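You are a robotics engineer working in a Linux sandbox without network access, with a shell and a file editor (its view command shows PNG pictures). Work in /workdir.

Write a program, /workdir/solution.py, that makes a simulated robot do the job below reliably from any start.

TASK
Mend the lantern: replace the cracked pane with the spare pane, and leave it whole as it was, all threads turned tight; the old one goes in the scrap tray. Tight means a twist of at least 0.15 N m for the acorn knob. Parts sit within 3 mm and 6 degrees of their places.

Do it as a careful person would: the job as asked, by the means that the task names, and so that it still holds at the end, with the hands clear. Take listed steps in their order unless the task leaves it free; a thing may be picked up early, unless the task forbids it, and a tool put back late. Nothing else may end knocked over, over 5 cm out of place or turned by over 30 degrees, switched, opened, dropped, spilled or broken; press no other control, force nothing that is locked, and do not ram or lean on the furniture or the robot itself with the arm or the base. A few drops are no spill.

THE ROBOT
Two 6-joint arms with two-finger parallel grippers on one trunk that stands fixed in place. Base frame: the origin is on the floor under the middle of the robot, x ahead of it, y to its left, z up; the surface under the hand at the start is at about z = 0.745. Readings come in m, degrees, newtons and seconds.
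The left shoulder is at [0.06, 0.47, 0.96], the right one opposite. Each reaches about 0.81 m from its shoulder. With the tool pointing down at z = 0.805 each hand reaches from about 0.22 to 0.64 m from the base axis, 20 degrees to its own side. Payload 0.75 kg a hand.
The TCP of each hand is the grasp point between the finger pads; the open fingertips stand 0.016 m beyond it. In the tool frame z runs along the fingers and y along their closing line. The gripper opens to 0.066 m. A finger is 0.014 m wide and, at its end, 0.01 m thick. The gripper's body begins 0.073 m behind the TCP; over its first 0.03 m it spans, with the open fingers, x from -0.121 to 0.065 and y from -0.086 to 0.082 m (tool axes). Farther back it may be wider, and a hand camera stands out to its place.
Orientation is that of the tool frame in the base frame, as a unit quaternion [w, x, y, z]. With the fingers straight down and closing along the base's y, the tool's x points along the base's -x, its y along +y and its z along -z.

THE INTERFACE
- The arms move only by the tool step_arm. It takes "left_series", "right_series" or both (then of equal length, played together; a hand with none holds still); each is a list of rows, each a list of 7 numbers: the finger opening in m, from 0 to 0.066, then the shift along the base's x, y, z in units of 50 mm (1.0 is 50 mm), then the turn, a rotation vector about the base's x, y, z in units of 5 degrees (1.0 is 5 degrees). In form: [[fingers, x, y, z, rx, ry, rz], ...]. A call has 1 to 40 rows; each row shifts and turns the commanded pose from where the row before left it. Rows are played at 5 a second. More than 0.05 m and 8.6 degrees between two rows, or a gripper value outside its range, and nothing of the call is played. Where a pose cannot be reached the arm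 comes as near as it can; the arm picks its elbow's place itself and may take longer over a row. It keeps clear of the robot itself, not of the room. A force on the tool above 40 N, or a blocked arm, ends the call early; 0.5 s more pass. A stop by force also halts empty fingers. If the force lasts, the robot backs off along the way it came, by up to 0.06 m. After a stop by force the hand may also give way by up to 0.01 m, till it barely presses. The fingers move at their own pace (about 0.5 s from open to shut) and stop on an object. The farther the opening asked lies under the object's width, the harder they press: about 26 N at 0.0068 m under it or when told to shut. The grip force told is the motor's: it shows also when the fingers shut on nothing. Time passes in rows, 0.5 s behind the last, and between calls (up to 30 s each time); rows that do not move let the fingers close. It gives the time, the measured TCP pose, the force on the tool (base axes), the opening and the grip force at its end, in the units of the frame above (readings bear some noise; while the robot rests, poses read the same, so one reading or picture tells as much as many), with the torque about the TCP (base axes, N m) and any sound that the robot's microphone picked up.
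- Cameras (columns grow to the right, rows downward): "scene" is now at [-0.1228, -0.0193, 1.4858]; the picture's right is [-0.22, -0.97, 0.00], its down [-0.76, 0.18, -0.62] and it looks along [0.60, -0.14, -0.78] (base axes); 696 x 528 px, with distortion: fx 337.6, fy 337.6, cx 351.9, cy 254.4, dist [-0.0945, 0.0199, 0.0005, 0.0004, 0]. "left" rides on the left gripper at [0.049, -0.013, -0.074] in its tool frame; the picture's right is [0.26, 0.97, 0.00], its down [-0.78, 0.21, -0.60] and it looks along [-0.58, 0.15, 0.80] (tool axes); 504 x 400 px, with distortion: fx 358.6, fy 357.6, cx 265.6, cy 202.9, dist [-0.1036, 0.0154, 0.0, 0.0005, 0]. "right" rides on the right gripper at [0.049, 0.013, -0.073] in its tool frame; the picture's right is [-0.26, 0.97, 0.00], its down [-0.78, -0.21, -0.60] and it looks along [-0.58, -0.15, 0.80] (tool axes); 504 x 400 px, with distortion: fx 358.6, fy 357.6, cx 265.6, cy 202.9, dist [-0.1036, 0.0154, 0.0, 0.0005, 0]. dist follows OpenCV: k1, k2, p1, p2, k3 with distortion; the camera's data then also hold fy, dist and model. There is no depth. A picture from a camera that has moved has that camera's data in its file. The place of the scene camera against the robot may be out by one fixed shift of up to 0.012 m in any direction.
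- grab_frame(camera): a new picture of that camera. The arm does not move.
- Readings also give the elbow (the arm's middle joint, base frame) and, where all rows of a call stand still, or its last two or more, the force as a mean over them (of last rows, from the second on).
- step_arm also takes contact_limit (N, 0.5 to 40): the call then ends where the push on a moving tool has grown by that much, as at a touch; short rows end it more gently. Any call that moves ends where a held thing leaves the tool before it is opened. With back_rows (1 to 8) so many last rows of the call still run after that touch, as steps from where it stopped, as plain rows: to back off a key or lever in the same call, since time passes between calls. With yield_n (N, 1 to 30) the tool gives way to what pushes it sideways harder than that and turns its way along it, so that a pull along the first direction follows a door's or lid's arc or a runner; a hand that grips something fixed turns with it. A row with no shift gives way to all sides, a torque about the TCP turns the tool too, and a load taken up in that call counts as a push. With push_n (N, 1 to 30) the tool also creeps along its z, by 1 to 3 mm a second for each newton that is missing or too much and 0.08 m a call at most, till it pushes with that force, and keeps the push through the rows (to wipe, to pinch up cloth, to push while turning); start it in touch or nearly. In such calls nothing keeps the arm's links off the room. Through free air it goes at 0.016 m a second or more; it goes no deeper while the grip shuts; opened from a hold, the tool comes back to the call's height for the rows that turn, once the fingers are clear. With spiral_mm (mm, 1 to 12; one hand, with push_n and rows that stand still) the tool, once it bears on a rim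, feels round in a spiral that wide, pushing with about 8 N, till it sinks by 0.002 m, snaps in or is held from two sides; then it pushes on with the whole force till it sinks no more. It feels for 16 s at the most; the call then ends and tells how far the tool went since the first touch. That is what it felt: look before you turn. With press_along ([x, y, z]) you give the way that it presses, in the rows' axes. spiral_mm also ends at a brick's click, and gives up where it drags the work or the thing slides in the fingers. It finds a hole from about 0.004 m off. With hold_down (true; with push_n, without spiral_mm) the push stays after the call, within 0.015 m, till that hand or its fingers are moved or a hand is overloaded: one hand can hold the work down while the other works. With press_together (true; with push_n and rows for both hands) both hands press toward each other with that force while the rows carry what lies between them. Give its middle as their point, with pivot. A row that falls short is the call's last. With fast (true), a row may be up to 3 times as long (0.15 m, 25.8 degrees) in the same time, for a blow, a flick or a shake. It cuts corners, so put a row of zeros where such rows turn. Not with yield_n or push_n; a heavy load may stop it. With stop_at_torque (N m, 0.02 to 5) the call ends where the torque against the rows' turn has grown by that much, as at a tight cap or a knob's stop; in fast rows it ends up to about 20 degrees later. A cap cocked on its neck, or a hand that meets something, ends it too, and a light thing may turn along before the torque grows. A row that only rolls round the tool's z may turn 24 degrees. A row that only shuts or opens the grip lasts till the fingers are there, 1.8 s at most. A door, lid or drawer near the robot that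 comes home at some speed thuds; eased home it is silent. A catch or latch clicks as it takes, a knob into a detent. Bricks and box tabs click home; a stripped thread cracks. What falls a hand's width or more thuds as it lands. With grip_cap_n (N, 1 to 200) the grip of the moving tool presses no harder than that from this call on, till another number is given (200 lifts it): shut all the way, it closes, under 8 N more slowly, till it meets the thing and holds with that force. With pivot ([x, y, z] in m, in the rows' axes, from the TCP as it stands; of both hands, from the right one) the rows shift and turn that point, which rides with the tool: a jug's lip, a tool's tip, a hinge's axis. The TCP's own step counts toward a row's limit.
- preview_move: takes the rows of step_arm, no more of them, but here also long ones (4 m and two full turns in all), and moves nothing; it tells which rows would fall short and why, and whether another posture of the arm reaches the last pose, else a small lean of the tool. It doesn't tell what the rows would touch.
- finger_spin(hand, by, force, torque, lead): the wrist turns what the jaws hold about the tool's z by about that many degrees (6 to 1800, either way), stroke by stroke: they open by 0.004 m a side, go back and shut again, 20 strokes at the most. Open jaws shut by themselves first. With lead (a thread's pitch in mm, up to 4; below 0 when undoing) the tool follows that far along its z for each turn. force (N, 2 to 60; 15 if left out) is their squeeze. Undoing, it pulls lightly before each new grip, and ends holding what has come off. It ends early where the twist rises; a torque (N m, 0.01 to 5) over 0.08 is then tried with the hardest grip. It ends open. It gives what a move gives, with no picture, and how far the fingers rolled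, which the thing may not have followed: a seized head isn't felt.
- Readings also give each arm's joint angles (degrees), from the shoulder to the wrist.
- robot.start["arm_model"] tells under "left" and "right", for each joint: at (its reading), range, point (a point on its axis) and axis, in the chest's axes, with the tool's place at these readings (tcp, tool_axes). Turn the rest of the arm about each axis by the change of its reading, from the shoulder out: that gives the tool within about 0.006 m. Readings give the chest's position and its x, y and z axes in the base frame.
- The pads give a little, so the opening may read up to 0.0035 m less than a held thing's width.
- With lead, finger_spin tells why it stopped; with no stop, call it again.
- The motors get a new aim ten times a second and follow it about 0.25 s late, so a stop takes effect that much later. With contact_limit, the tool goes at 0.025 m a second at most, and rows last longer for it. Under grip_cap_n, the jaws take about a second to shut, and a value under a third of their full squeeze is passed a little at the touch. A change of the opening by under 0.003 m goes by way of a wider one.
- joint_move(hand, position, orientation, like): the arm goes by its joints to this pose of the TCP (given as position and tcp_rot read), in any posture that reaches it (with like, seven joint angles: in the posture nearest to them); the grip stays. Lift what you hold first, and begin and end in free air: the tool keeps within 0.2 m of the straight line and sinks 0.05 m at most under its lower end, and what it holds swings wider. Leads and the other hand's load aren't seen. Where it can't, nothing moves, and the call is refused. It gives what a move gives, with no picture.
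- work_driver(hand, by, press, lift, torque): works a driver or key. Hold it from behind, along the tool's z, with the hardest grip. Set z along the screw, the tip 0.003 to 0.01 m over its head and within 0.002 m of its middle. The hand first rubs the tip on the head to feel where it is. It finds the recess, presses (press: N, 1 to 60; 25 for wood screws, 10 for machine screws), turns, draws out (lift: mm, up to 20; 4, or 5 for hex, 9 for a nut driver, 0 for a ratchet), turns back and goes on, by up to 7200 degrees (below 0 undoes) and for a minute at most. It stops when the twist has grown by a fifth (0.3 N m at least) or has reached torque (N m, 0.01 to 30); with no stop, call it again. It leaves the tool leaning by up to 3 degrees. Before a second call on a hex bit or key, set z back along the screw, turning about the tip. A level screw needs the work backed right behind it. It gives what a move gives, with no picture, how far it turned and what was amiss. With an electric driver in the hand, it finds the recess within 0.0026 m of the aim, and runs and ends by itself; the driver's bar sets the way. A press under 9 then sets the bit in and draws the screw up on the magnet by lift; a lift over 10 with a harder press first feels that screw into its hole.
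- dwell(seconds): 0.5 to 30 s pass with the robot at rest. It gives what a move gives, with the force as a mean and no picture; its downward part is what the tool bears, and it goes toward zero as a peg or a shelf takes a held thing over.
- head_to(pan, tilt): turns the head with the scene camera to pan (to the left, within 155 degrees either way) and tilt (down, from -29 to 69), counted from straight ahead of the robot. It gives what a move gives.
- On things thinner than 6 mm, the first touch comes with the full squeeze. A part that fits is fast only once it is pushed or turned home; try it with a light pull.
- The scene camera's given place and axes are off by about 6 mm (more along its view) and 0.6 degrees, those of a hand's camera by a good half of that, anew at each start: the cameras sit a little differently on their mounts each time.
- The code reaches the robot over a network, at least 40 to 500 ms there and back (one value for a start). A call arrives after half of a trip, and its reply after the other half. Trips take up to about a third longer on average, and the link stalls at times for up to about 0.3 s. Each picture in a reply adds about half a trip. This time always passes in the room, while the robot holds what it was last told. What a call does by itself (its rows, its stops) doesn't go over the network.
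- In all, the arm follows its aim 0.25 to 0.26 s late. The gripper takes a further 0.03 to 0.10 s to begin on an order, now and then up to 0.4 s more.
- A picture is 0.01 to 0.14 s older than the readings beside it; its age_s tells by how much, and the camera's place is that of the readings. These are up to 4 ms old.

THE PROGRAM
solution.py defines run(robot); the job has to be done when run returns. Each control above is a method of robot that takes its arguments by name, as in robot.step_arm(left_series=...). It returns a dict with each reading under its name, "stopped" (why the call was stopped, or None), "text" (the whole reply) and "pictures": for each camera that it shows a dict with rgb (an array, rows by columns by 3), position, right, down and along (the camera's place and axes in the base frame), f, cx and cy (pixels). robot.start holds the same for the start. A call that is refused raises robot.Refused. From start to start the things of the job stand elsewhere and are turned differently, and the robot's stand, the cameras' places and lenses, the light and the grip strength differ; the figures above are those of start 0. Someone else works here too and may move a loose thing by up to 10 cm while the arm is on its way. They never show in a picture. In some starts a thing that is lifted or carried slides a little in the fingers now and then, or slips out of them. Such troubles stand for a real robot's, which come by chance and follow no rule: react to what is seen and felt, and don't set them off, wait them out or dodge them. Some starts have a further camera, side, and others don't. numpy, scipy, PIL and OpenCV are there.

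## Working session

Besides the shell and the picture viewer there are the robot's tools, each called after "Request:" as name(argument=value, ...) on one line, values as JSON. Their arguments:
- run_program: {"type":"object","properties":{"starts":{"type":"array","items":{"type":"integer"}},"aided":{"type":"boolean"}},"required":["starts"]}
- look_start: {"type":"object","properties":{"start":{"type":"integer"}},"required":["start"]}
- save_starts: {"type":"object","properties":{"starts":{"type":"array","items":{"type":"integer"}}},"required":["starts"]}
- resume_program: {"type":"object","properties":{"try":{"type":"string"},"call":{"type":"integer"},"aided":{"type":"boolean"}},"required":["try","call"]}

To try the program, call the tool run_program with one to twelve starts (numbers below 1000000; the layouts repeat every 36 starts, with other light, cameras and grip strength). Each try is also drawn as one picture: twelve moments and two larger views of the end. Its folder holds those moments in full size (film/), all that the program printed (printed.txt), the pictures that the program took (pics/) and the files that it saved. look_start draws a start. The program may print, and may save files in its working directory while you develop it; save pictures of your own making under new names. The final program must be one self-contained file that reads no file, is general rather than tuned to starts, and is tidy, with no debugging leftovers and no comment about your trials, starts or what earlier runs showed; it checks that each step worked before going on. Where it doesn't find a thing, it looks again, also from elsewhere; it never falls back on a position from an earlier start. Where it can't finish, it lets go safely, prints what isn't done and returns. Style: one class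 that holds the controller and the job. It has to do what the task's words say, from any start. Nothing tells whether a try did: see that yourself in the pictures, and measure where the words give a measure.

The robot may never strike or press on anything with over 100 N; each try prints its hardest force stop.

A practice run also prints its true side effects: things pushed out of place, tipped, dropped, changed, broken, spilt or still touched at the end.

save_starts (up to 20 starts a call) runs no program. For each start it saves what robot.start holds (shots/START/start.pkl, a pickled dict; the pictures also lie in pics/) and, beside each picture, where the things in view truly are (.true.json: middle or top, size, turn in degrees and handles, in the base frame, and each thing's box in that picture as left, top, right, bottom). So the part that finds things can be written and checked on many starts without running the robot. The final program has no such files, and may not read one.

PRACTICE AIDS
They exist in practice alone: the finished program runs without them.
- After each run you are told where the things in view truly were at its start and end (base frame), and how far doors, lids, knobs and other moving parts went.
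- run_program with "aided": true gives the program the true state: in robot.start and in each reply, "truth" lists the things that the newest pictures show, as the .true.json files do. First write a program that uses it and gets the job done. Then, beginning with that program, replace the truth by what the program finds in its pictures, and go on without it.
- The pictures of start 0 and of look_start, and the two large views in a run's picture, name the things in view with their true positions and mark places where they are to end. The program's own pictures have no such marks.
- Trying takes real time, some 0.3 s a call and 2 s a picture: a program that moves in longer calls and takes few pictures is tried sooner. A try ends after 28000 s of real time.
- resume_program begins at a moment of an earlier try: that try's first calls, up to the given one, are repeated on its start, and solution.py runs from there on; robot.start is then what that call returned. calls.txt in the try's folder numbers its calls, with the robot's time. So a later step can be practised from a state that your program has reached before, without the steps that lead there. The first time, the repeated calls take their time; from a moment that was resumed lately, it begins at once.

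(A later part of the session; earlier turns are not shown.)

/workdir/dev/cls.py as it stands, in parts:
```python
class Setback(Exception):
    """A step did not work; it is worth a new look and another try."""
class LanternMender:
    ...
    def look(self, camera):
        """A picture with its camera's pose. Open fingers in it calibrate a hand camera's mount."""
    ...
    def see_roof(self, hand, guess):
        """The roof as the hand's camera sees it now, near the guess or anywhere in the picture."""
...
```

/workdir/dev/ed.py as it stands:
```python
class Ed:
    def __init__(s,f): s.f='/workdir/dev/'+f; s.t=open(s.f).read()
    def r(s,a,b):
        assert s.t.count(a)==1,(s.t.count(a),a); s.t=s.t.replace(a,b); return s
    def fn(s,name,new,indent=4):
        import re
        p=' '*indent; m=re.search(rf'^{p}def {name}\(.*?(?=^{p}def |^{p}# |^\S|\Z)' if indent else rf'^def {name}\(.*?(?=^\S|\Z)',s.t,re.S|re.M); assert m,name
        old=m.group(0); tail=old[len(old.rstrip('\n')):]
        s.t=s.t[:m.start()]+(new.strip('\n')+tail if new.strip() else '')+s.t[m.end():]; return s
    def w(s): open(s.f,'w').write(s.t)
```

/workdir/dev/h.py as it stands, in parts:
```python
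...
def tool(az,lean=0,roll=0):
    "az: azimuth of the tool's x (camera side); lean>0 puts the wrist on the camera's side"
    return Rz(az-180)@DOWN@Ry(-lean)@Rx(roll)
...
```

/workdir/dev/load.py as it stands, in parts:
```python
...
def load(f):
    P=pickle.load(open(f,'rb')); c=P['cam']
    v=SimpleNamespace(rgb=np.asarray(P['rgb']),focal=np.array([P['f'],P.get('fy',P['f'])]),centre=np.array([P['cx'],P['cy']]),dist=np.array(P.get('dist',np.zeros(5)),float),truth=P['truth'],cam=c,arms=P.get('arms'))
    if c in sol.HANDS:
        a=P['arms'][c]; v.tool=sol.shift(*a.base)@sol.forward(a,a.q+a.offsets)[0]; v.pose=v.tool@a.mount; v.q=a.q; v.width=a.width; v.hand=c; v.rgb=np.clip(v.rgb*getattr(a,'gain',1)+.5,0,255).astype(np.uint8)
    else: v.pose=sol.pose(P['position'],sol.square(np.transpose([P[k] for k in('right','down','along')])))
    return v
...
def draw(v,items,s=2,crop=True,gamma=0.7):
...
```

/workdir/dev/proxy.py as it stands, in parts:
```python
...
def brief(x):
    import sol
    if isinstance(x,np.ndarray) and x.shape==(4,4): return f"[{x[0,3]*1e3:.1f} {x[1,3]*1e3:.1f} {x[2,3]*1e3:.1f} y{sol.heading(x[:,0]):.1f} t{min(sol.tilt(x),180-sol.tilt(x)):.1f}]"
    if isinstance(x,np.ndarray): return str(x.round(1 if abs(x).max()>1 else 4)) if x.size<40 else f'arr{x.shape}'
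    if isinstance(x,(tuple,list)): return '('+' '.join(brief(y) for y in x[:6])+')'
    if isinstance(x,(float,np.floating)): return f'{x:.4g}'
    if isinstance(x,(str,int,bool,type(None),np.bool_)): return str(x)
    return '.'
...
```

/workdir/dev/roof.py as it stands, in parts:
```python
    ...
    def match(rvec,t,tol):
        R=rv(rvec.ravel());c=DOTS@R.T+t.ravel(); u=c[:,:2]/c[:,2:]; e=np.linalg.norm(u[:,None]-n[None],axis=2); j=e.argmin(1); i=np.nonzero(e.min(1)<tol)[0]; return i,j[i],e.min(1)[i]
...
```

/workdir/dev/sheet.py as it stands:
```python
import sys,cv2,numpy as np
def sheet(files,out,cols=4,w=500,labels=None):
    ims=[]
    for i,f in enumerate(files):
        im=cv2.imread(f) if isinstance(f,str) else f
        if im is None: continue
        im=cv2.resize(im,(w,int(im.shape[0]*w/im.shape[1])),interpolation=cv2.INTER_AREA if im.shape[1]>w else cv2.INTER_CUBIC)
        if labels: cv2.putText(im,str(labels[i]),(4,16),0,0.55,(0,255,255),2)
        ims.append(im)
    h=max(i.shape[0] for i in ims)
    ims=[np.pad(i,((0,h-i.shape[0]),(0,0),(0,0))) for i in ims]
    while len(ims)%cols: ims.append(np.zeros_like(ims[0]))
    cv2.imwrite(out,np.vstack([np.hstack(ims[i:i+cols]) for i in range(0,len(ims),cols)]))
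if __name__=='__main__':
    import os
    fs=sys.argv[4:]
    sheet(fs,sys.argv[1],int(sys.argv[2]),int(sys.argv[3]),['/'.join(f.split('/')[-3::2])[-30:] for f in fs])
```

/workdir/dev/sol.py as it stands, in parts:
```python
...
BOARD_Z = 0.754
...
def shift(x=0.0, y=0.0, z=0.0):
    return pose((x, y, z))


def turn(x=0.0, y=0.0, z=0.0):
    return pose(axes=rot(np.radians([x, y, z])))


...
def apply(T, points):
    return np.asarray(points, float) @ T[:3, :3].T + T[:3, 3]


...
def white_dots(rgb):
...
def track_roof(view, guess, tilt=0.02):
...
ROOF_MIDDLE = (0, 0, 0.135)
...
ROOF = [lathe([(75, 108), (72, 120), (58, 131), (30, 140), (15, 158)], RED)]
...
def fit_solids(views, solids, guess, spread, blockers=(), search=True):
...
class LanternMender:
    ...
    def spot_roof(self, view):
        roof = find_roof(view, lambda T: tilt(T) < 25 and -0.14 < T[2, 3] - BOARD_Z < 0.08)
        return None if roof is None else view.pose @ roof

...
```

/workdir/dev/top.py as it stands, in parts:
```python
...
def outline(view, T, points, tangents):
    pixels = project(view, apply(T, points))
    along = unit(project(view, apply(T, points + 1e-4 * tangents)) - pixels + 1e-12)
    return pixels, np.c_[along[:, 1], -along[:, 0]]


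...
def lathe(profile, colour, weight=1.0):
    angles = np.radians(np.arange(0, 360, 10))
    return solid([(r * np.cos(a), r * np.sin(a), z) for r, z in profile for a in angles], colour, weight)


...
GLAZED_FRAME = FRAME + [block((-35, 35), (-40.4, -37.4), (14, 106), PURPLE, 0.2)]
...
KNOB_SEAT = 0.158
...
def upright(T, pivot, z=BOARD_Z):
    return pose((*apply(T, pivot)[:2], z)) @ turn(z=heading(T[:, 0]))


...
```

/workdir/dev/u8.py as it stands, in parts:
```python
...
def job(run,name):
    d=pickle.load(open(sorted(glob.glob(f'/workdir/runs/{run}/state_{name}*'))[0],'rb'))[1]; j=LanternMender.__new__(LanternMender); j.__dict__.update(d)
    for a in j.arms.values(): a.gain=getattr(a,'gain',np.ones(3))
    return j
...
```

Request:
run_program(starts=[21,22,23,24,26,27,28,29,31,32,33,34], aided=true)

```text
start 21: the program ran to its end; ended at 898 s after 576 calls; force stops 0; side effects: none; picture: runs/050_start21/film.png
truly, at the start (base frame, m): lantern frame middle [0.416, 0.096, 0.838], turned -101.0 degrees; spare pane middle [0.45, -0.127, 0.8], turned -93.0 degrees; yellow pane middle [0.409, 0.058, 0.814], turned -11.0 degrees; blue pane middle [0.423, 0.134, 0.814], turned 169.0 degrees; toadstool roof middle [0.416, 0.096, 0.887], turned -101.0 degrees; acorn knob middle [0.416, 0.096, 0.928], turned -101.0 degrees; cracked pane middle [0.377, 0.103, 0.814], turned -101.0 degrees; scrap tray top [0.325, -0.185, 0.758], turned -93.0 degrees; scrap tray middle [0.325, -0.185, 0.763], turned -93.0 degrees; lantern project board middle [0.42, -0.01, 0.756], turned -93.0 degrees; folded green t-shirt middle [0.407, 0.455, 0.776], turned -89.0 degrees; folded green t-shirt middle [0.417, 0.46, 0.755], turned -91.0 degrees
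truly, at the end (base frame, m): lantern frame middle [0.418, 0.093, 0.838], turned -101.0 degrees; spare pane middle [0.38, 0.1, 0.814], turned -101.0 degrees; blue pane middle [0.426, 0.132, 0.814], turned 169.0 degrees; toadstool roof middle [0.418, 0.093, 0.887], turned -101.0 degrees; acorn knob middle [0.418, 0.093, 0.928], turned 80.0 degrees; cracked pane middle [0.319, -0.202, 0.759], turned 160.0 degrees; scrap tray top [0.325, -0.185, 0.758], turned -93.0 degrees; folded green t-shirt middle [0.407, 0.455, 0.776], turned -89.0 degrees; scrap tray middle [0.325, -0.185, 0.763], turned -93.0 degrees; purple t-shirt middle [0.431, -0.488, 0.783]; folded green t-shirt middle [0.417, 0.46, 0.755], turned -91.0 degrees; laundry tray middle [0.427, -0.48, 0.772], turned -90.0 degrees; sign letter a middle [0.287, 0.647, 0.751], turned -70.0 degrees; lantern project board middle [0.419, -0.01, 0.756], turned -93.0 degrees; half moon middle [0.372, 0.653, 0.751], turned -65.0 degrees

start 22: the program ran to its end; ended at 961 s after 565 calls; force stops 0; side effects: none; picture: runs/050_start22/film.png
truly, at the start (base frame, m): lantern frame middle [0.358, 0.068, 0.838], turned -68.0 degrees; spare pane middle [0.452, -0.097, 0.8], turned -87.0 degrees; yellow pane middle [0.373, 0.032, 0.814], turned 22.0 degrees; blue pane middle [0.343, 0.105, 0.814], turned -158.0 degrees; toadstool roof middle [0.358, 0.068, 0.887], turned -68.0 degrees; acorn knob middle [0.358, 0.068, 0.928], turned -68.0 degrees; cracked pane middle [0.322, 0.054, 0.814], turned -68.0 degrees; scrap tray top [0.334, -0.169, 0.758], turned -87.0 degrees; scrap tray middle [0.334, -0.169, 0.763], turned -87.0 degrees; lantern project board middle [0.409, 0.016, 0.756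], turned -87.0 degrees; folded green t-shirt middle [0.407, 0.455, 0.776], turned -89.0 degrees; lantern leaflet middle [0.735, -0.206, 0.878], turned -86.0 degrees; folded green t-shirt middle [0.417, 0.459, 0.755], turned -91.0 degrees
truly, at the end (base frame, m): lantern frame middle [0.365, 0.07, 0.838], turned -74.0 degrees; spare pane middle [0.327, 0.058, 0.814], turned -74.0 degrees; blue pane middle [0.354, 0.107, 0.814], turned -164.0 degrees; toadstool roof middle [0.365, 0.069, 0.887], turned -74.0 degrees; acorn knob middle [0.365, 0.07, 0.928], turned 176.0 degrees; cracked pane middle [0.323, -0.172, 0.759], turned -91.0 degrees; scrap tray top [0.333, -0.168, 0.758], turned -87.0 degrees; folded green t-shirt middle [0.407, 0.455, 0.776], turned -89.0 degrees; scrap tray middle [0.333, -0.168, 0.763], turned -87.0 degrees; purple t-shirt middle [0.431, -0.488, 0.783]; folded green t-shirt middle [0.417, 0.459, 0.755], turned -91.0 degrees; laundry tray middle [0.427, -0.48, 0.772], turned -90.0 degrees; sign letter a middle [0.287, 0.647, 0.751], turned -70.0 degrees; half moon middle [0.372, 0.653, 0.751], turned -65.0 degrees

start 23: the program ran to its end; ended at 1001 s after 617 calls; force stops 0; side effects: none; picture: runs/050_start23/film.png
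truly, at the start (base frame, m): lantern frame middle [0.434, 0.129, 0.838], turned -115.0 degrees; spare pane middle [0.439, -0.099, 0.8], turned -90.0 degrees; yellow pane middle [0.418, 0.094, 0.814], turned -25.0 degrees; blue pane middle [0.451, 0.165, 0.814], turned 155.0 degrees; toadstool roof middle [0.434, 0.129, 0.887], turned -115.0 degrees; acorn knob middle [0.434, 0.129, 0.928], turned -115.0 degrees; cracked pane middle [0.399, 0.146, 0.814], turned -115.0 degrees; scrap tray top [0.317, -0.164, 0.758], turned -90.0 degrees; scrap tray middle [0.317, -0.164, 0.763], turned -90.0 degrees; lantern project board middle [0.402, 0.016, 0.756], turned -90.0 degrees; folded green t-shirt middle [0.407, 0.455, 0.776], turned -89.0 degrees; folded green t-shirt middle [0.417, 0.46, 0.755], turned -91.0 degrees; lantern leaflet middle [0.693, -0.255, 0.878], turned -89.0 degrees; half moon middle [0.372, 0.653, 0.751], turned -65.0 degrees; sign letter a middle [0.287, 0.647, 0.751], turned -70.0 degrees
truly, at the end (base frame, m): lantern frame middle [0.443, 0.122, 0.838], turned -120.0 degrees; spare pane middle [0.409, 0.141, 0.814], turned -120.0 degrees; blue pane middle [0.463, 0.156, 0.814], turned 150.0 degrees; toadstool roof middle [0.442, 0.122, 0.887], turned -120.0 degrees; acorn knob middle [0.443, 0.122, 0.928], turned 114.0 degrees; cracked pane middle [0.311, -0.176, 0.759], turned 164.0 degrees; scrap tray top [0.316, -0.164, 0.758], turned -90.0 degrees; folded green t-shirt middle [0.407, 0.455, 0.776], turned -89.0 degrees; scrap tray middle [0.316, -0.164, 0.763], turned -90.0 degrees; purple t-shirt middle [0.431, -0.488, 0.783]; folded green t-shirt middle [0.417, 0.46, 0.755], turned -91.0 degrees; laundry tray middle [0.427, -0.48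, 0.772], turned -90.0 degrees; sign letter a middle [0.287, 0.647, 0.751], turned -70.0 degrees; half moon middle [0.372, 0.653, 0.751], turned -65.0 degrees; lantern leaflet middle [0.693, -0.255, 0.878], turned -89.0 degrees

start 24: the program ran to its end; ended at 1049 s after 605 calls; force stops 0; side effects: none; picture: runs/050_start24/film.png
truly, at the start (base frame, m): lantern frame middle [0.384, 0.058, 0.838], turned -103.0 degrees; spare pane middle [0.452, -0.109, 0.8], turned -89.0 degrees; yellow pane middle [0.374, 0.02, 0.814], turned -13.0 degrees; blue pane middle [0.393, 0.096, 0.814], turned 167.0 degrees; toadstool roof middle [0.384, 0.058, 0.887], turned -103.0 degrees; acorn knob middle [0.384, 0.058, 0.928], turned -103.0 degrees; cracked pane middle [0.346, 0.067, 0.814], turned -103.0 degrees; scrap tray top [0.332, -0.176, 0.758], turned -89.0 degrees; scrap tray middle [0.332, -0.176, 0.763], turned -89.0 degrees; lantern project board middle [0.414, 0.005, 0.756], turned -89.0 degrees; folded green t-shirt middle [0.407, 0.455, 0.776], turned -89.0 degrees; lantern leaflet middle [0.71, -0.146, 0.878], turned -91.0 degrees; folded green t-shirt middle [0.417, 0.459, 0.755], turned -91.0 degrees; purple t-shirt middle [0.431, -0.488, 0.783]; laundry tray middle [0.427, -0.48, 0.772], turned -90.0 degrees
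truly, at the end (base frame, m): lantern frame middle [0.388, 0.05, 0.838], turned -104.0 degrees; spare pane middle [0.35, 0.059, 0.814], turned -104.0 degrees; blue pane middle [0.397, 0.088, 0.814], turned 166.0 degrees; toadstool roof middle [0.388, 0.05, 0.887], turned -104.0 degrees; acorn knob middle [0.388, 0.05, 0.928], turned 89.0 degrees; cracked pane middle [0.32, -0.178, 0.759], turned -87.0 degrees; scrap tray top [0.331, -0.176, 0.758], turned -89.0 degrees; folded green t-shirt middle [0.407, 0.455, 0.776], turned -89.0 degrees; scrap tray middle [0.331, -0.176, 0.763], turned -89.0 degrees; purple t-shirt middle [0.431, -0.488, 0.783]; laundry tray middle [0.427, -0.48, 0.772], turned -90.0 degrees; lantern project board middle [0.413, 0.006, 0.756], turned -89.0 degrees

start 26: the program ran to its end; ended at 904 s after 591 calls; force stops 0; side effects: none; picture: runs/050_start26/film.png
truly, at the start (base frame, m): lantern frame middle [0.452, 0.1, 0.838], turned -133.0 degrees; spare pane middle [0.531, -0.12, 0.8], turned -92.0 degrees; yellow pane middle [0.426, 0.071, 0.814], turned -43.0 degrees; blue pane middle [0.479, 0.128, 0.814], turned 137.0 degrees; toadstool roof middle [0.452, 0.1, 0.887], turned -133.0 degrees; acorn knob middle [0.452, 0.1, 0.928], turned -133.0 degrees; cracked pane middle [0.423, 0.126, 0.814], turned -133.0 degrees; scrap tray top [0.408, -0.181, 0.758], turned -92.0 degrees; scrap tray middle [0.408, -0.181, 0.763], turned -92.0 degrees; lantern project board middle [0.498, -0.004, 0.756], turned -92.0 degrees
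truly, at the end (base frame, m): lantern frame middle [0.451, 0.099, 0.838], turned -132.0 degrees; spare pane middle [0.422, 0.125, 0.814], turned -132.0 degrees; blue pane middle [0.477, 0.128, 0.814], turned 138.0 degrees; toadstool roof middle [0.45, 0.099, 0.887], turned -132.0 degrees; acorn knob middle [0.451, 0.099, 0.928], turned 86.0 degrees; cracked pane middle [0.408, -0.194, 0.759], turned -176.0 degrees; scrap tray top [0.407, -0.181, 0.758], turned -92.0 degrees; scrap tray middle [0.407, -0.181, 0.763], turned -92.0 degrees; folded green t-shirt middle [0.507, 0.455, 0.776], turned -89.0 degrees; purple t-shirt middle [0.531, -0.488, 0.783]; folded green t-shirt middle [0.517, 0.459, 0.755], turned -91.0 degrees; laundry tray middle [0.527, -0.48, 0.772], turned -90.0 degrees; sign letter a middle [0.387, 0.647, 0.751], turned -70.0 degrees

start 27: the program ran to its end; ended at 1104 s after 600 calls; force stops 0; side effects: none; picture: runs/050_start27/film.png
truly, at the start (base frame, m): lantern frame middle [0.467, 0.061, 0.838], turned -76.0 degrees; spare pane middle [0.501, -0.136, 0.8], turned -90.0 degrees; yellow pane middle [0.476, 0.023, 0.814], turned 14.0 degrees; blue pane middle [0.458, 0.099, 0.814], turned -166.0 degrees; toadstool roof middle [0.467, 0.061, 0.887], turned -76.0 degrees; acorn knob middle [0.467, 0.061, 0.928], turned -76.0 degrees; cracked pane middle [0.429, 0.051, 0.814], turned -76.0 degrees; scrap tray top [0.379, -0.201, 0.758], turned -90.0 degrees; scrap tray middle [0.379, -0.201, 0.763], turned -90.0 degrees; lantern project board middle [0.465, -0.021, 0.756], turned -90.0 degrees; folded green t-shirt middle [0.457, 0.405, 0.776], turned -89.0 degrees; folded green t-shirt middle [0.467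, 0.409, 0.755], turned -91.0 degrees
truly, at the end (base frame, m): lantern frame middle [0.473, 0.061, 0.838], turned -75.0 degrees; spare pane middle [0.435, 0.05, 0.814], turned -75.0 degrees; yellow pane middle [0.483, 0.023, 0.814], turned 15.0 degrees; blue pane middle [0.462, 0.098, 0.814], turned -164.0 degrees; toadstool roof middle [0.473, 0.062, 0.887], turned -75.0 degrees; acorn knob middle [0.473, 0.061, 0.928], turned 175.0 degrees; cracked pane middle [0.366, -0.205, 0.759], turned -90.0 degrees; scrap tray top [0.379, -0.2, 0.758], turned -90.0 degrees; scrap tray middle [0.379, -0.2, 0.763], turned -90.0 degrees; folded green t-shirt middle [0.457, 0.405, 0.776], turned -89.0 degrees; folded green t-shirt middle [0.467, 0.409, 0.755], turned -91.0 degrees; purple t-shirt middle [0.481, -0.538, 0.783]; laundry tray middle [0.477, -0.53, 0.772], turned -90.0 degrees; half moon middle [0.422, 0.603, 0.751], turned -65.0 degrees; lantern project board middle [0.464, -0.021, 0.756], turned -90.0 degrees

start 28: the program ran to its end; ended at 873 s after 552 calls; force stops 0; side effects: none; picture: runs/050_start28/film.png
truly, at the start (base frame, m): lantern frame middle [0.429, 0.072, 0.838], turned -99.0 degrees; spare pane middle [0.448, -0.137, 0.8], turned -89.0 degrees; toadstool roof middle [0.429, 0.072, 0.887], turned -99.0 degrees; acorn knob middle [0.429, 0.072, 0.928], turned -99.0 degrees; cracked pane middle [0.391, 0.078, 0.814], turned -99.0 degrees; scrap tray top [0.345, -0.153, 0.758], turned -176.0 degrees; scrap tray middle [0.345, -0.153, 0.763], turned -176.0 degrees; lantern project board middle [0.41, -0.023, 0.756], turned -89.0 degrees; folded green t-shirt middle [0.407, 0.405, 0.776], turned -89.0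 degrees; folded green t-shirt middle [0.417, 0.41, 0.755], turned -91.0 degrees
truly, at the end (base frame, m): lantern frame middle [0.437, 0.074, 0.838], turned -96.0 degrees; spare pane middle [0.399, 0.078, 0.814], turned -96.0 degrees; toadstool roof middle [0.437, 0.073, 0.887], turned -96.0 degrees; acorn knob middle [0.437, 0.074, 0.928], turned 153.0 degrees; cracked pane middle [0.344, -0.163, 0.759], turned -174.0 degrees; scrap tray top [0.344, -0.152, 0.758], turned -176.0 degrees; folded green t-shirt middle [0.407, 0.405, 0.776], turned -89.0 degrees; folded green t-shirt middle [0.417, 0.41, 0.755], turned -91.0 degrees; scrap tray middle [0.344, -0.152, 0.763], turned -176.0 degrees; purple t-shirt middle [0.431, -0.538, 0.783]; laundry tray middle [0.427, -0.53, 0.772], turned -90.0 degrees; sign letter a middle [0.287, 0.597, 0.751], turned -70.0 degrees; half moon middle [0.372, 0.603, 0.751], turned -65.0 degrees; lantern project board middle [0.409, -0.022, 0.756], turned -89.0 degrees

start 29: the program ran to its end; ended at 884 s after 569 calls; force stops 0; side effects: none; picture: runs/050_start29/film.png
truly, at the start (base frame, m): lantern frame middle [0.446, 0.074, 0.838], turned -110.0 degrees; spare pane middle [0.445, -0.195, 0.8], turned -89.0 degrees; yellow pane middle [0.433, 0.037, 0.814], turned -20.0 degrees; blue pane middle [0.46, 0.11, 0.814], turned 160.0 degrees; toadstool roof middle [0.446, 0.074, 0.887], turned -110.0 degrees; acorn knob middle [0.446, 0.074, 0.928], turned -110.0 degrees; cracked pane middle [0.41, 0.087, 0.814], turned -110.0 degrees; scrap tray top [0.349, -0.224, 0.758], turned 94.0 degrees; lantern project board middle [0.407, -0.08, 0.756], turned -89.0 degrees; folded green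 t-shirt middle [0.407, 0.355, 0.776], turned -89.0 degrees; scrap tray middle [0.349, -0.224, 0.763], turned 94.0 degrees; folded green t-shirt middle [0.417, 0.359, 0.755], turned -91.0 degrees; half moon middle [0.372, 0.553, 0.751], turned -65.0 degrees; sign letter a middle [0.287, 0.547, 0.751], turned -70.0 degrees
truly, at the end (base frame, m): lantern frame middle [0.447, 0.067, 0.838], turned -116.0 degrees; spare pane middle [0.412, 0.084, 0.814], turned -116.0 degrees; yellow pane middle [0.43, 0.032, 0.814], turned -26.0 degrees; blue pane middle [0.464, 0.102, 0.814], turned 154.0 degrees; toadstool roof middle [0.447, 0.067, 0.887], turned -116.0 degrees; acorn knob middle [0.447, 0.067, 0.928], turned 109.0 degrees; cracked pane middle [0.36, -0.24, 0.759], turned -155.0 degrees; scrap tray top [0.349, -0.224, 0.758], turned 94.0 degrees; folded green t-shirt middle [0.407, 0.355, 0.776], turned -89.0 degrees; scrap tray middle [0.349, -0.224, 0.763], turned 94.0 degrees; folded green t-shirt middle [0.417, 0.359, 0.755], turned -91.0 degrees; sign letter a middle [0.287, 0.547, 0.751], turned -70.0 degrees; half moon middle [0.372, 0.553, 0.751], turned -65.0 degrees; purple t-shirt middle [0.431, -0.588, 0.783]; lantern project board middle [0.407, -0.08, 0.756], turned -89.0 degrees; laundry tray middle [0.427, -0.58, 0.772], turned -90.0 degrees

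start 31: the program ran to its end; ended at 990 s after 546 calls; force stops 0; side effects: none; picture: runs/050_start31/film.png
truly, at the start (base frame, m): lantern frame middle [0.455, 0.079, 0.838], turned -83.0 degrees; spare pane middle [0.493, -0.141, 0.8], turned -95.0 degrees; blue pane middle [0.451, 0.118, 0.814], turned -173.0 degrees; toadstool roof middle [0.455, 0.079, 0.887], turned -83.0 degrees; acorn knob middle [0.455, 0.079, 0.928], turned -83.0 degrees; cracked pane middle [0.417, 0.074, 0.814], turned -83.0 degrees; scrap tray top [0.366, -0.195, 0.758], turned -95.0 degrees; scrap tray middle [0.366, -0.195, 0.763], turned -95.0 degrees; lantern project board middle [0.466, -0.023, 0.756], turned -95.0 degrees; folded green t-shirt middle [0.457, 0.405, 0.776], turned -89.0 degrees; folded green t-shirt middle [0.467, 0.409, 0.755], turned -91.0 degrees
truly, at the end (base frame, m): lantern frame middle [0.462, 0.08, 0.838], turned -84.0 degrees; spare pane middle [0.423, 0.076, 0.814], turned -84.0 degrees; blue pane middle [0.457, 0.119, 0.814], turned -174.0 degrees; toadstool roof middle [0.462, 0.079, 0.887], turned -84.0 degrees; acorn knob middle [0.462, 0.08, 0.928], turned 127.0 degrees; cracked pane middle [0.361, -0.205, 0.759], turned 160.0 degrees; scrap tray top [0.365, -0.194, 0.758], turned -95.0 degrees; folded green t-shirt middle [0.457, 0.405, 0.776], turned -89.0 degrees; scrap tray middle [0.365, -0.194, 0.763], turned -95.0 degrees; folded green t-shirt middle [0.467, 0.409, 0.755], turned -91.0 degrees; purple t-shirt middle [0.481, -0.538, 0.783]; laundry tray middle [0.477, -0.53, 0.772], turned -90.0 degrees; sign letter a middle [0.337, 0.597, 0.751], turned -70.0 degrees; half moon middle [0.422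, 0.603, 0.751], turned -65.0 degrees

start 32: the program ran to its end; ended at 1087 s after 578 calls; force stops 0; side effects: none; picture: runs/050_start32/film.png
truly, at the start (base frame, m): lantern frame middle [0.435, 0.092, 0.838], turned -133.0 degrees; spare pane middle [0.479, -0.133, 0.8], turned -90.0 degrees; yellow pane middle [0.408, 0.064, 0.814], turned -43.0 degrees; blue pane middle [0.461, 0.121, 0.814], turned 137.0 degrees; toadstool roof middle [0.435, 0.092, 0.887], turned -133.0 degrees; acorn knob middle [0.435, 0.092, 0.928], turned -133.0 degrees; cracked pane middle [0.406, 0.119, 0.814], turned -133.0 degrees; scrap tray top [0.357, -0.197, 0.758], turned -90.0 degrees; folded green t-shirt middle [0.457, 0.405, 0.776], turned -89.0 degrees; scrap tray middle [0.357, -0.197, 0.763], turned -90.0 degrees; folded green t-shirt middle [0.467, 0.409, 0.755], turned -91.0 degrees; lantern project board middle [0.443, -0.018, 0.756], turned -90.0 degrees; half moon middle [0.422, 0.603, 0.751], turned -65.0 degrees; sign letter a middle [0.337, 0.597, 0.751], turned -70.0 degrees; sign letter i middle [0.512, 0.63, 0.751], turned -55.0 degrees
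truly, at the end (base frame, m): lantern frame middle [0.434, 0.092, 0.838], turned -133.0 degrees; spare pane middle [0.405, 0.118, 0.814], turned -133.0 degrees; yellow pane middle [0.407, 0.063, 0.814], turned -43.0 degrees; blue pane middle [0.46, 0.12, 0.814], turned 137.0 degrees; toadstool roof middle [0.433, 0.091, 0.887], turned -133.0 degrees; acorn knob middle [0.434, 0.092, 0.928], turned 108.0 degrees; cracked pane middle [0.352, -0.208, 0.759], turned 163.0 degrees; scrap tray top [0.356, -0.197, 0.758], turned -90.0 degrees; scrap tray middle [0.356, -0.197, 0.763], turned -90.0 degrees; folded green t-shirt middle [0.457, 0.405, 0.776], turned -89.0 degrees; folded green t-shirt middle [0.467, 0.409, 0.755], turned -91.0 degrees; purple t-shirt middle [0.481, -0.538, 0.783]; laundry tray middle [0.477, -0.53, 0.772], turned -90.0 degrees; sign letter a middle [0.337, 0.597, 0.751], turned -70.0 degrees; half moon middle [0.422, 0.603, 0.751], turned -65.0 degrees; lantern project board middle [0.443, -0.017, 0.756], turned -90.0 degrees

start 33: the program ran to its end; ended at 970 s after 638 calls; force stops 0; side effects: none; picture: runs/050_start33/film.png
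truly, at the start (base frame, m): lantern frame middle [0.507, 0.106, 0.838], turned -106.0 degrees; spare pane middle [0.484, -0.16, 0.8], turned -92.0 degrees; blue pane middle [0.517, 0.144, 0.814], turned 164.0 degrees; toadstool roof middle [0.507, 0.106, 0.887], turned -106.0 degrees; acorn knob middle [0.507, 0.106, 0.928], turned -106.0 degrees; cracked pane middle [0.469, 0.117, 0.814], turned -106.0 degrees; scrap tray top [0.361, -0.112, 0.758], turned 160.0 degrees; scrap tray middle [0.361, -0.112, 0.763], turned 160.0 degrees; lantern project board middle [0.451, -0.044, 0.756], turned -92.0 degrees; folded green t-shirt middle [0.457, 0.405, 0.776], turned -89.0 degrees; folded green t-shirt middle [0.467, 0.409, 0.755], turned -91.0 degrees
truly, at the end (base frame, m): lantern frame middle [0.375, 0.037, 0.838], turned -124.0 degrees; spare pane middle [0.343, 0.058, 0.814], turned -124.0 degrees; blue pane middle [0.397, 0.07, 0.814], turned 146.0 degrees; toadstool roof middle [0.374, 0.037, 0.887], turned -124.0 degrees; acorn knob middle [0.375, 0.037, 0.932], turned 165.0 degrees; cracked pane middle [0.349, -0.105, 0.759], turned -133.0 degrees; scrap tray top [0.36, -0.111, 0.758], turned 160.0 degrees; lantern project board middle [0.451, -0.044, 0.756], turned -92.0 degrees; scrap tray middle [0.36, -0.111, 0.763], turned 160.0 degrees; purple t-shirt middle [0.481, -0.538, 0.783]; laundry tray middle [0.477, -0.53, 0.772], turned -90.0 degrees; folded green t-shirt middle [0.457, 0.405, 0.776], turned -89.0 degrees

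start 34: the program ran to its end; ended at 939 s after 633 calls; force stops 0; side effects: none; picture: runs/050_start34/film.png
truly, at the start (base frame, m): lantern frame middle [0.417, 0.099, 0.838], turned -139.0 degrees; spare pane middle [0.498, -0.145, 0.8], turned -93.0 degrees; yellow pane middle [0.387, 0.073, 0.814], turned -49.0 degrees; blue pane middle [0.446, 0.124, 0.814], turned 131.0 degrees; toadstool roof middle [0.417, 0.099, 0.887], turned -139.0 degrees; acorn knob middle [0.417, 0.099, 0.928], turned -139.0 degrees; cracked pane middle [0.391, 0.128, 0.814], turned -139.0 degrees; scrap tray top [0.373, -0.203, 0.758], turned -93.0 degrees; scrap tray middle [0.373, -0.203, 0.763], turned -93.0 degrees; lantern project board middle [0.468, -0.028, 0.756], turned -93.0 degrees; folded green t-shirt middle [0.457, 0.405, 0.776], turned -89.0 degrees; folded green t-shirt middle [0.467, 0.409, 0.755], turned -91.0 degrees
truly, at the end (base frame, m): lantern frame middle [0.415, 0.099, 0.838], turned -135.0 degrees; spare pane middle [0.388, 0.125, 0.814], turned -135.0 degrees; green pane middle [0.443, 0.07, 0.814], turned 44.0 degrees; blue pane middle [0.443, 0.126, 0.814], turned 134.0 degrees; toadstool roof middle [0.415, 0.099, 0.887], turned -135.0 degrees; acorn knob middle [0.415, 0.099, 0.928], turned 141.0 degrees; cracked pane middle [0.368, -0.22, 0.759], turned 163.0 degrees; scrap tray top [0.373, -0.202, 0.758], turned -93.0 degrees; scrap tray middle [0.373, -0.202, 0.763], turned -93.0 degrees; folded green t-shirt middle [0.457, 0.405, 0.776], turned -89.0 degrees; folded green t-shirt middle [0.467, 0.409, 0.755], turned -91.0 degrees; purple t-shirt middle [0.481, -0.538, 0.783]; laundry tray middle [0.477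, -0.53, 0.772], turned -90.0 degrees; sign letter a middle [0.337, 0.597, 0.751], turned -70.0 degrees; half moon middle [0.422, 0.603, 0.751], turned -65.0 degrees; lantern project board middle [0.467, -0.027, 0.756], turned -93.0 degrees
```

```bash
cd /workdir; dev/sm 050
```

```text
--- 050_start21 ssur#0-41 blan#41-73 rkno#73-218 rroo#218-249 span#249-291 fpan#291-367 froo#367-434 fkno#434-560 rlan#560-576 
The lantern is mended.
--- 050_start22 ssur#0-41 blan#41-78 rkno#78-207 rroo#207-236 span#236-271 fpan#271-353 froo#353-402 fkno#402-548 rlan#548-565 
The lantern is mended.
--- 050_start23 ssur#0-46 blan#46-84 rkno#84-227 rroo#227-261 span#261-291 fpan#291-372 froo#372-432 fkno#432-599 rlan#599-617 
The lantern is mended.
--- 050_start24 ssur#0-41 blan#41-73 rkno#73-185 rroo#185-212 span#212-246 fpan#246-317 froo#317-361 tsto#524-540 fkno#540-589 rlan#589-605 
!! fit_knob #518 Setback('the frame is not seen under the roof') @ inspect < g < fit_knob
The lantern is mended.
--- 050_start26 ssur#0-42 blan#42-77 rkno#77-191 rroo#191-228 span#228-258 fpan#258-356 froo#356-409 fkno#409-575 rlan#575-591 
The lantern is mended.
--- 050_start27 ssur#0-41 blan#41-76 rkno#76-220 rroo#220-256 span#256-299 fpan#299-385 froo#385-431 fkno#431-577 rlan#577-600 
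The lantern is mended.
--- 050_start28 ssur#0-41 blan#41-74 rkno#74-191 rroo#191-218 span#218-251 fpan#251-330 froo#330-378 fkno#378-534 rlan#534-552 
The lantern is mended.
--- 050_start29 ssur#0-41 blan#41-77 rkno#77-196 rroo#196-224 span#224-257 fpan#257-336 froo#336-386 fkno#386-551 rlan#551-569 
The lantern is mended.
--- 050_start31 ssur#0-41 blan#41-69 rkno#69-179 rroo#179-210 span#210-239 fpan#239-322 froo#322-375 fkno#375-526 rlan#526-546 
The lantern is mended.
--- 050_start32 ssur#0-46 blan#46-78 rkno#78-188 rroo#188-215 span#215-258 fpan#258-336 froo#336-380 fkno#380-557 rlan#557-578 
The lantern is mended.
--- 050_start33 ssur#0-41 blan#41-76 rkno#76-219 rroo#219-248 span#248-292 fpan#292-373 tsto#389-423 tsto#450-503 froo#503-556 
!! fit_roof #383 Setback('the roof has moved') @ approach_roof < take_roof < fit_roof
#443 675.4 L 17 p=519.4 140.6 966.0 F=4 -2 2 Tz=0.01 w=0.0 gf=21 stopped in row 8 (left hand): the held thing left the tool; the commanded pose is now the measured one
!! fit_roof #443 Setback('stopped in row 8 (left hand): the held thing left the tool; the commanded pose is now the measured one') @ play < move < travel < fit_roof
fit roof: stopped in row 8 (left hand): the held thing left the tool; the commanded pose is now the measured one
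!! fit_knob #617 Setback('the roof is not where it was') @ see_roof < follow_lantern < stroke < g < fit_knob
!! withdraw #622 Setback('the arm cannot go that way') @ move < travel < park < withdraw
!! withdraw #626 Setback('the arm cannot go that way') @ move < travel < park < withdraw
!! withdraw #630 Setback('the arm cannot go that way') @ move < travel < park < withdraw
!! withdraw #634 Setback('the arm cannot go that way') @ move < travel < park < withdraw
!! let_go #634 Setback('the arm cannot go that way') @ move < travel < park < withdraw < g < let_go
!! withdraw #638 Setback('the arm cannot go that way') @ move < travel < park < withdraw
Not done: screw the knob on tight; put the lantern back where it stood
--- 050_start34 ssur#0-41 blan#41-79 rkno#79-215 rroo#215-247 span#247-287 fpan#287-384 froo#384-439 fkno#439-613 rlan#613-633 
The lantern is mended.
```

```bash
cd /workdir; dev/rg 050_start33 585 626 170; grep TRUE runs/050_start33/trace.txt | sed -n 7,13p | cut -c1-330
```

```text
#585 L 4 p=384.0 28.5 942.9 F=2 -2 4 Tz=-0.02 w=24.8 gf=28
#586 L 4 p=383.9 28.5 942.9 F=-1 2 1 Tz=-0.03 w=24.8 gf=28
#587 L 4 p=383.9 28.6 942.8 F=-2 2 3 Tz=-0.03 w=24.8 gf=28
#588 L 4 p=383.3 29.0 943.1 F=-3 4 -2 Tz=0.01 w=24.7 gf=28
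#589 L 4 p=383.2 29.0 943.0 F=0 0 1 Tz=-0.03 w=24.7 gf=28
#590 L 34 p=381.5 29.3 941.2 F=-2 2 -2 Tz=0.03 w=24.7 gf=27
#591 L 4 p=381.1 29.5 941.3 F=0 -1 -3 Tz=0.02 w=24.7 gf=27
#592 pic left
  > stroke = False
#593 L 2 p=379.8 31.4 943.4 F=-6 7 -9 Tz=0.0 w=24.7 gf=27
#594 L 2 p=380.9 30.0 953.1 F=-4 5 -7 Tz=0.0 w=24.7 gf=27
#595 pic left
#596 L 2 p=381.7 29.2 946.0 F=1 -2 -5 Tz=0.0 w=24.6 gf=26
#597 L 2 p=381.8 28.7 942.6 F=3 -5 -4 Tz=-0.02 w=24.6 gf=27
#598 L 4 p=381.1 29.9 942.2 F=-7 9 -8 Tz=-0.02 w=24.6 gf=27
#599 pic left
  > knob_holds = True
#600 L 2 p=381.2 29.7 942.4 F=0 1 -1 Tz=-0.02 w=45.2 gf=0
#601 L 21 p=380.5 28.6 945.1 F=2 -2 1 Tz=0.02 w=45.2 gf=0
#602 L 2 p=382.1 29.9 938.2 F=6 -9 0 Tz=0.01 w=45.2 gf=0
#603 L 2 p=380.7 31.3 940.3 F=2 -2 -1 Tz=0.0 w=45.2 gf=0
#604 L 2 grip_cap_n=20 p=380.6 32.7 940.4 F=2 -3 1 Tz=-0.03 w=23.6 gf=19
#605 L 4 p=380.4 32.8 940.2 F=-0 1 6 Tz=-0.01 w=23.6 gf=18
#606 L 21 stop_at_torque=0.2 p=371.6 30.8 938.6 F=-7 8 7 Tz=0.05 w=23.6 gf=19
#607 L 4 p=371.4 31.0 938.9 F=-3 5 -0 Tz=0.0 w=23.6 gf=18
#608 pic left
  > stroke = False
#609 L 2 p=371.2 31.0 940.5 F=-4 7 -2 Tz=-0.01 w=45.2 gf=0
#610 L 21 p=371.8 30.9 939.2 F=2 -3 0 Tz=-0.01 w=45.2 gf=0
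#611 L 2 p=371.8 30.9 939.3 F=-1 1 -0 Tz=0.01 w=45.2 gf=0
#612 L 2 p=372.1 28.8 939.3 F=3 -4 0 Tz=-0.03 w=45.2 gf=0
#613 L 2 grip_cap_n=20 p=373.8 29.6 939.5 F=5 -6 1 Tz=-0.02 w=23.4 gf=17
#614 L 4 p=373.6 29.7 939.4 F=-0 1 7 Tz=-0.02 w=23.4 gf=17
#615 L 21 stop_at_torque=0.2 p=373.2 29.7 937.6 F=1 -0 8 Tz=0.03 w=23.4 gf=16
#616 L 4 p=373.1 29.8 937.8 F=-2 3 -0 Tz=-0.02 w=23.4 gf=16
#617 pic left
  ! stroke: Setback('the roof is not where it was')
!! fit_knob #617 Setback('the roof is not where it was') @ see_roof < follow_lantern < stroke < g < fit_knob
fit knob: the roof is not where it was
#618 L 3 p=372.7 30.4 937.9 F=-2 2 -2 Tz=-0.02 w=45.3 gf=0
#619 R 2 p=308.3 -331.9 1032.5 F=-0 -0 -2 Tz=0.03 w=66.0 gf=0
#620 R 4 p=306.0 -331.7 1038.0 F=5 3 2 Tz=0.0 w=66.0 gf=0
#621 R joint_movehand=right p=304.5 -332.6 1051.2 F=-2 -2 -4 Tz=0.01 w=66.0 gf=0
#622 L 5 p=372.7 30.4 991.6 F=-7 10 -4 Tz=0.0 w=45.3 gf=0
!! withdraw #622 Setback('the arm cannot go that way') @ move < travel < park < withdraw
fit knob: the arm cannot go that way
#623 R 2 p=304.6 -332.7 1052.1 F=-2 -1 -2 Tz=-0.04 w=66.0 gf=0
#624 R 4 p=306.8 -331.1 1040.9 F=3 2 2 Tz=0.01 w=66.0 gf=0
#625 R joint_movehand=right p=304.9 -332.3 1054.8 F=-3 -2 -3 Tz=0.01 w=66.0 gf=0
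#626 L 2 p=372.8 30.3 992.1 F=-7 10 -3 Tz=-0.02 w=65.5 gf=0
!! withdraw #626 Setback('the arm cannot go that way') @ move < travel < park < withdraw
fit knob: the arm cannot go that way
   TRUE lantern frame [386, 35, 838] y-114.0 t0 | spare pane [351, 51, 814] y-115.0 t0 | toadstool roof [523, 141, 779] y-115.0 t0 | acorn knob [351, 213, 770] y178.0 t0 | cracked pane [349, -105, 759] y-133.0 t90 | scrap tray [361, -112, 763] y160.0 t0
   TRUE lantern frame [386, 35, 838] y-114.0 t0 | spare pane [351, 51, 814] y-115.0 t0 | toadstool roof [523, 141, 779] y-115.0 t0 | acorn knob [351, 213, 770] y178.0 t0 | cracked pane [349, -105, 759] y-133.0 t90 | scrap tray [361, -112, 763] y160.0 t0
   TRUE lantern frame [386, 35, 838] y-114.0 t0 | spare pane [351, 51, 814] y-115.0 t0 | toadstool roof [519, 145, 779] y-115.0 t0 | acorn knob [351, 213, 770] y178.0 t0 | cracked pane [349, -105, 759] y-133.0 t90 | scrap tray [361, -112, 763] y160.0 t0
   TRUE lantern frame [386, 35, 838] y-114.0 t0 | spare pane [351, 51, 814] y-115.0 t0 | toadstool roof [519, 145, 779] y-115.0 t0 | acorn knob [351, 213, 770] y178.0 t0 | cracked pane [349, -105, 759] y-133.0 t90 | scrap tray [361, -112, 763] y160.0 t0
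   TRUE lantern frame [386, 35, 838] y-114.0 t0 | spare pane [350, 51, 814] y-115.0 t0 | toadstool roof [386, 35, 887] y-114.0 t0 | acorn knob [351, 213, 770] y178.0 t0 | cracked pane [349, -105, 759] y-133.0 t90 | scrap tray [361, -112, 763] y160.0 t0
   TRUE lantern frame [375, 37, 839] y-124.0 t0 | spare pane [343, 58, 814] y-124.0 t0 | toadstool roof [374, 37, 887] y-124.0 t0 | acorn knob [375, 37, 932] y165.0 t0 | cracked pane [349, -105, 759] y-133.0 t90 | scrap tray [360, -111, 763] y160.0 t0
   TRUE lantern frame [375, 37, 838] y-124.0 t0 | spare pane [343, 58, 814] y-124.0 t0 | toadstool roof [374, 37, 887] y-124.0 t0 | acorn knob [375, 37, 932] y165.0 t0 | cracked pane [349, -105, 759] y-133.0 t90 | scrap tray [360, -111, 763] y160.0 t0
```

```bash
cd /workdir/runs/050_start33; python3 ../../dev/sheet.py /workdir/dev/a.png 3 500 c599_left.png c608_left.png c617_left.png; cd /workdir/dev; cat > u9.py <<'EOF'
from u8 import *
from proxy import brief
run='050_start33'; j=job(run,'fit_knob_617'); print(brief(j.lantern))
for n in (592,595,599,608,617):
    v=load(glob.glob(f'/workdir/runs/{run}/c{n}_*.pkl')[0]); t=[t for t in v.truth if 'roof' in t['name']][0]
    G=shift(*t['centre'][:2],BOARD_Z)@turn(z=t['yaw']); 
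    print(n,len(white_dots(v.rgb)),t['centre'],t['yaw'],np.degrees(v.q).round(),brief(track_roof(v,G)),brief(track_roof(v,j.lantern)),brief(track_roof(v,j.lantern,.07)),brief(j.spot_roof(v)))
a=v.arms['left']; print(np.degrees(a.limits).round())
EOF
python3 u9.py
```

```text
Traceback (most recent call last):
  File "/workdir/dev/u9.py", line 3, in <module>
    run='050_start33'; j=job(run,'fit_knob_617'); print(brief(j.lantern))
                         ~~~^^^^^^^^^^^^^^^^^^^^
  File "/workdir/dev/u8.py", line 4, in job
    d=pickle.load(open(sorted(glob.glob(f'/workdir/runs/{run}/state_{name}*'))[0],'rb'))[1]; j=LanternMender.__new__(LanternMender); j.__dict__.update(d)
                       ~~~~~~~~~~~~~~~~~~~~~~~~~~~~~~~~~~~~~~~~~~~~~~~~~~~~~~~^^^
IndexError: list index out of range
```

View /workdir/dev/a.png

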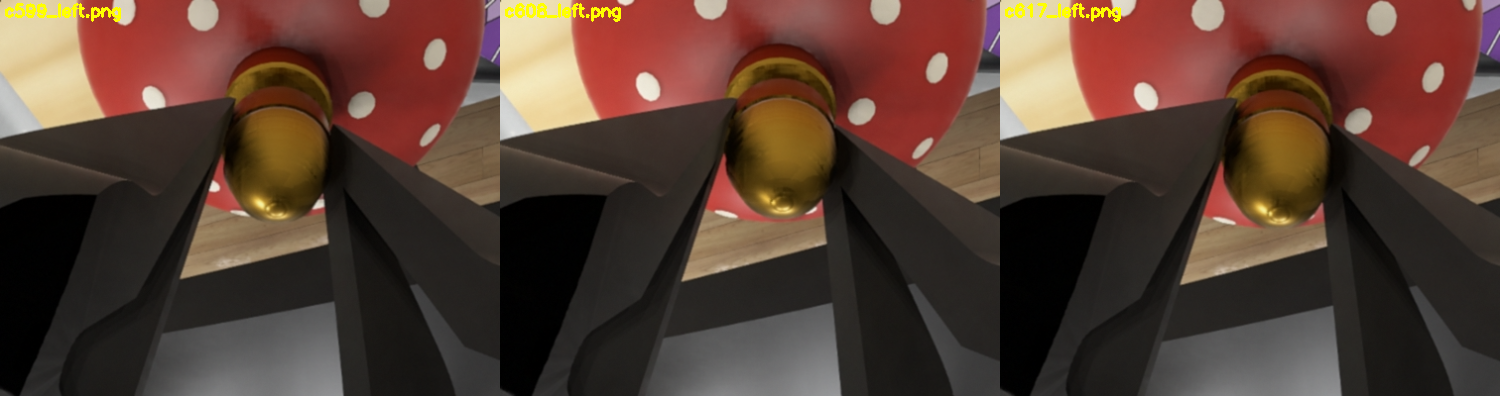

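```bash
cd /workdir/dev; cat > u9.py <<'EOF'
from u8 import *
from proxy import brief
run='050_start33'; j=job(run,'let_go'); print(brief(j.lantern))
for n in (592,595,599,608,617):
    v=load(glob.glob(f'/workdir/runs/{run}/c{n}_*.pkl')[0]); t=[t for t in v.truth if 'roof' in t['name']][0]
    G=shift(*t['centre'][:2],BOARD_Z)@turn(z=t['yaw']); 
    print(n,len(white_dots(v.rgb)),t['centre'],t['yaw'],np.degrees(v.q).round(),brief(track_roof(v,G)),brief(track_roof(v,j.lantern)),brief(track_roof(v,j.lantern,.07)),brief(j.spot_roof(v)))
print(white_dots(v.rgb).round())
a=v.arms['left']; print(np.degrees(a.limits).round())
EOF
python3 u9.py
```

```text
[368.7 39.1 754.0 y-124.1 t0.0]
592 3 [0.383, 0.037, 0.887] -117.0 [  54.   42.   48.   -1.   90. -160.] [375.9 39.7 754.8 y-116.6 t0.2] [375.6 39.5 754.5 y-116.5 t0.3] [375.3 39.8 754.5 y-116.5 t0.4] None
595 3 [0.383, 0.037, 0.899] -117.0 [  54.   42.   45.   -1.   93. -160.] [375.7 39.7 766.5 y-117.0 t0.2] [375.3 39.5 766.3 y-116.9 t0.3] [375.0 39.5 766.1 y-116.9 t0.4] None
599 3 [0.383, 0.038, 0.888] -118.0 [  54.   43.   47.   -1.   91. -160.] [375.7 40.3 755.8 y-117.4 t0.3] [375.3 40.1 755.5 y-117.4 t0.4] [374.9 40.4 755.5 y-117.4 t0.6] None
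608 4 [0.375, 0.037, 0.887] -124.0 [  55.   39.   54.   -1.   86. -159.] [367.8 38.9 754.5 y-124.1 t0.4] [367.7 38.9 754.4 y-124.1 t0.4] [367.4 39.0 754.4 y-124.1 t0.5] None
617 1 [0.374, 0.037, 0.887] -124.0 [  55.   40.   53.   -1.   86. -160.] None None None None
[[436.  78. 471.]]
[[-172.  172.]
 [-101.   67.]
 [   5.  175.]
 [-172.  172.]
 [   9.  123.]
 [-172.  172.]]
```

```bash
cd /workdir/dev; cat > u9.py <<'EOF'
from u8 import *
from proxy import brief
import re
E=[];few=[]
for d in sorted(glob.glob('/workdir/runs/050_*')):
    for f in sorted(glob.glob(d+'/c*_left.pkl')):
        v=load(f)
        if not (0.02<v.width<0.028 and 0.925<v.tool[2,3]<0.96): continue
        t=[t for t in v.truth if 'roof' in t['name']]
        if not t or t[0]['centre'][2]<0.88: continue
        t=t[0]; G=shift(*v.tool[:2,3],t['centre'][2]-0.133)@turn(z=t['yaw']); n=len(white_dots(v.rgb)); few.append(n)
        a=track_roof(v,G)
        if a is None: print(f[-22:],n,'none'); a=G
        b,q=fit_solids([v],ROOF,shift(*v.tool[:2,3],BOARD_Z+0.004)@turn(z=t['yaw']),[3,3,6,.5,.5,.1])
        E.append([*(apply(b,ROOF_MIDDLE)-apply(a,ROOF_MIDDLE))*1e3,q,(a[2,3]-BOARD_Z)*1e3])
E=np.array(E); print(len(E),np.bincount(few)); print(np.percentile(E,[0,2,16,50,84,98,100],axis=0).round(2))
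EOF
python3 u9.py
```

```text
_start33/c617_left.pkl 1 none
302 [ 0  1  0  3 29 44 92 63 41 21  2  1  2  0  0  1  0  0  0  2]
[[-1.69 -1.22  0.5   0.38 -1.16]
 [-0.98 -0.94  1.18  0.44 -0.97]
 [-0.2  -0.71  1.58  0.5  -0.43]
 [ 0.24 -0.34  1.81  0.58 -0.17]
 [ 0.7   0.01  2.03  0.62  1.05]
 [ 1.08  0.76  2.17  0.67 11.48]
 [ 1.85  1.19  2.31  0.72 13.22]]
```

```bash
cd /workdir/dev; cat > e.py <<'EOF'
from ed import Ed
e=Ed('top.py')
e.r("ROOF = [lathe([(75, 108), (72, 120),","ROOF = [lathe([(76, 108), (73, 120),")
e.w()
e=Ed('cls.py')
e.fn('see_roof','''    def see_roof(self, hand, guess):
        """The roof as the hand's camera sees it now: by its dots, near the guess or anywhere, or else by its outline."""
        view = self.look(hand)
        for looseness in (0.02, 0.07, None):
            roof = track_roof(view, guess, looseness) if looseness else self.spot_roof(view)
            if roof is not None:
                return roof
        roof, quality = fit_solids([view], ROOF, guess, [4, 4, 8, 0.5, 0.5, 0.1])
        if quality < 0.35:
            raise Setback("the roof is not where it was")
        return roof
''')
e.w()
EOF
python3 e.py; ./mk; sed -i 's/shift(\*v.tool\[:2,3\],BOARD_Z+0.004)@turn(z=t\[.yaw.\]),\[3,3,6,.5,.5,.1\]/shift(*(v.tool[:2,3]+np.random.normal(size=2)*0.004),BOARD_Z)@turn(z=t["yaw"]),[4,4,8,.5,.5,.1]/' u9.py; python3 u9.py; cat > u10.py <<'EOF'
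from u8 import *
from proxy import brief
import re
ims=[]
for d in sorted(glob.glob('/workdir/runs/050_*'))+sorted(glob.glob('/workdir/runs/043_*')):
    run=d.split('/')[-1]; j=job(run,'fit_roof'); out=[]; last=None
    for l in open(d+'/trace.txt'):
        m=re.match(r'#(\d+) pic right',l)
        if m: last=int(m.group(1))
        if '> inspect' in l or '! inspect' in l:
            v=load(f'{d}/c{last:03d}_right.pkl'); roof=j.spot_roof(v); L=upright(roof,(0,0,KNOB_SEAT))
            f,q=fit_solids([v],GLAZED_FRAME,L,[1.5,1.5,1.5,.5,.5,6],[(ROOF,roof)]); out.append(round(q,2))
            if run=='050_start24': ims.append(draw(v,[(ROOF,roof),(GLAZED_FRAME,f)]))
    print(run,*out,end=' | ')
from sheet import sheet; sheet(ims,'a.png',3,500)
EOF
python3 u10.py
```

```text
_start33/c617_left.pkl 1 none
302 [ 0  1  0  3 29 44 92 63 41 21  2  1  2  0  0  1  0  0  0  2]
[[-1.74 -1.02 -1.15  0.39 -1.16]
 [-0.96 -0.55 -0.62  0.43 -0.97]
 [-0.49 -0.15 -0.28  0.51 -0.43]
 [-0.14  0.01 -0.05  0.57 -0.17]
 [ 0.13  0.24  0.12  0.62  1.05]
 [ 0.79  0.59  0.22  0.66 11.48]
 [ 2.27  0.87  0.27  0.72 13.22]]
050_start21 0.72 0.72 | 050_start22 0.75 0.73 | 050_start23 0.67 0.66 | 050_start24 0.53 0.44 0.51 | 050_start26 0.72 0.71 | 050_start27 0.66 0.6 | 050_start28 0.67 0.69 | 050_start29 0.76 0.72 | 050_start31 0.68 0.61 | 050_start32 0.71 0.67 | 050_start33 0.72 | 050_start34 0.67 0.62 | 043_start12 0.54 0.64 | 043_start13 0.69 0.62 | 043_start14 0.71 0.68 | 043_start15 0.66 0.61 | 043_start18 0.72 0.71 | 043_start19 0.5 0.55 | 043_start20 0.64 0.66 | 043_start66 0.67 0.72 | 
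```

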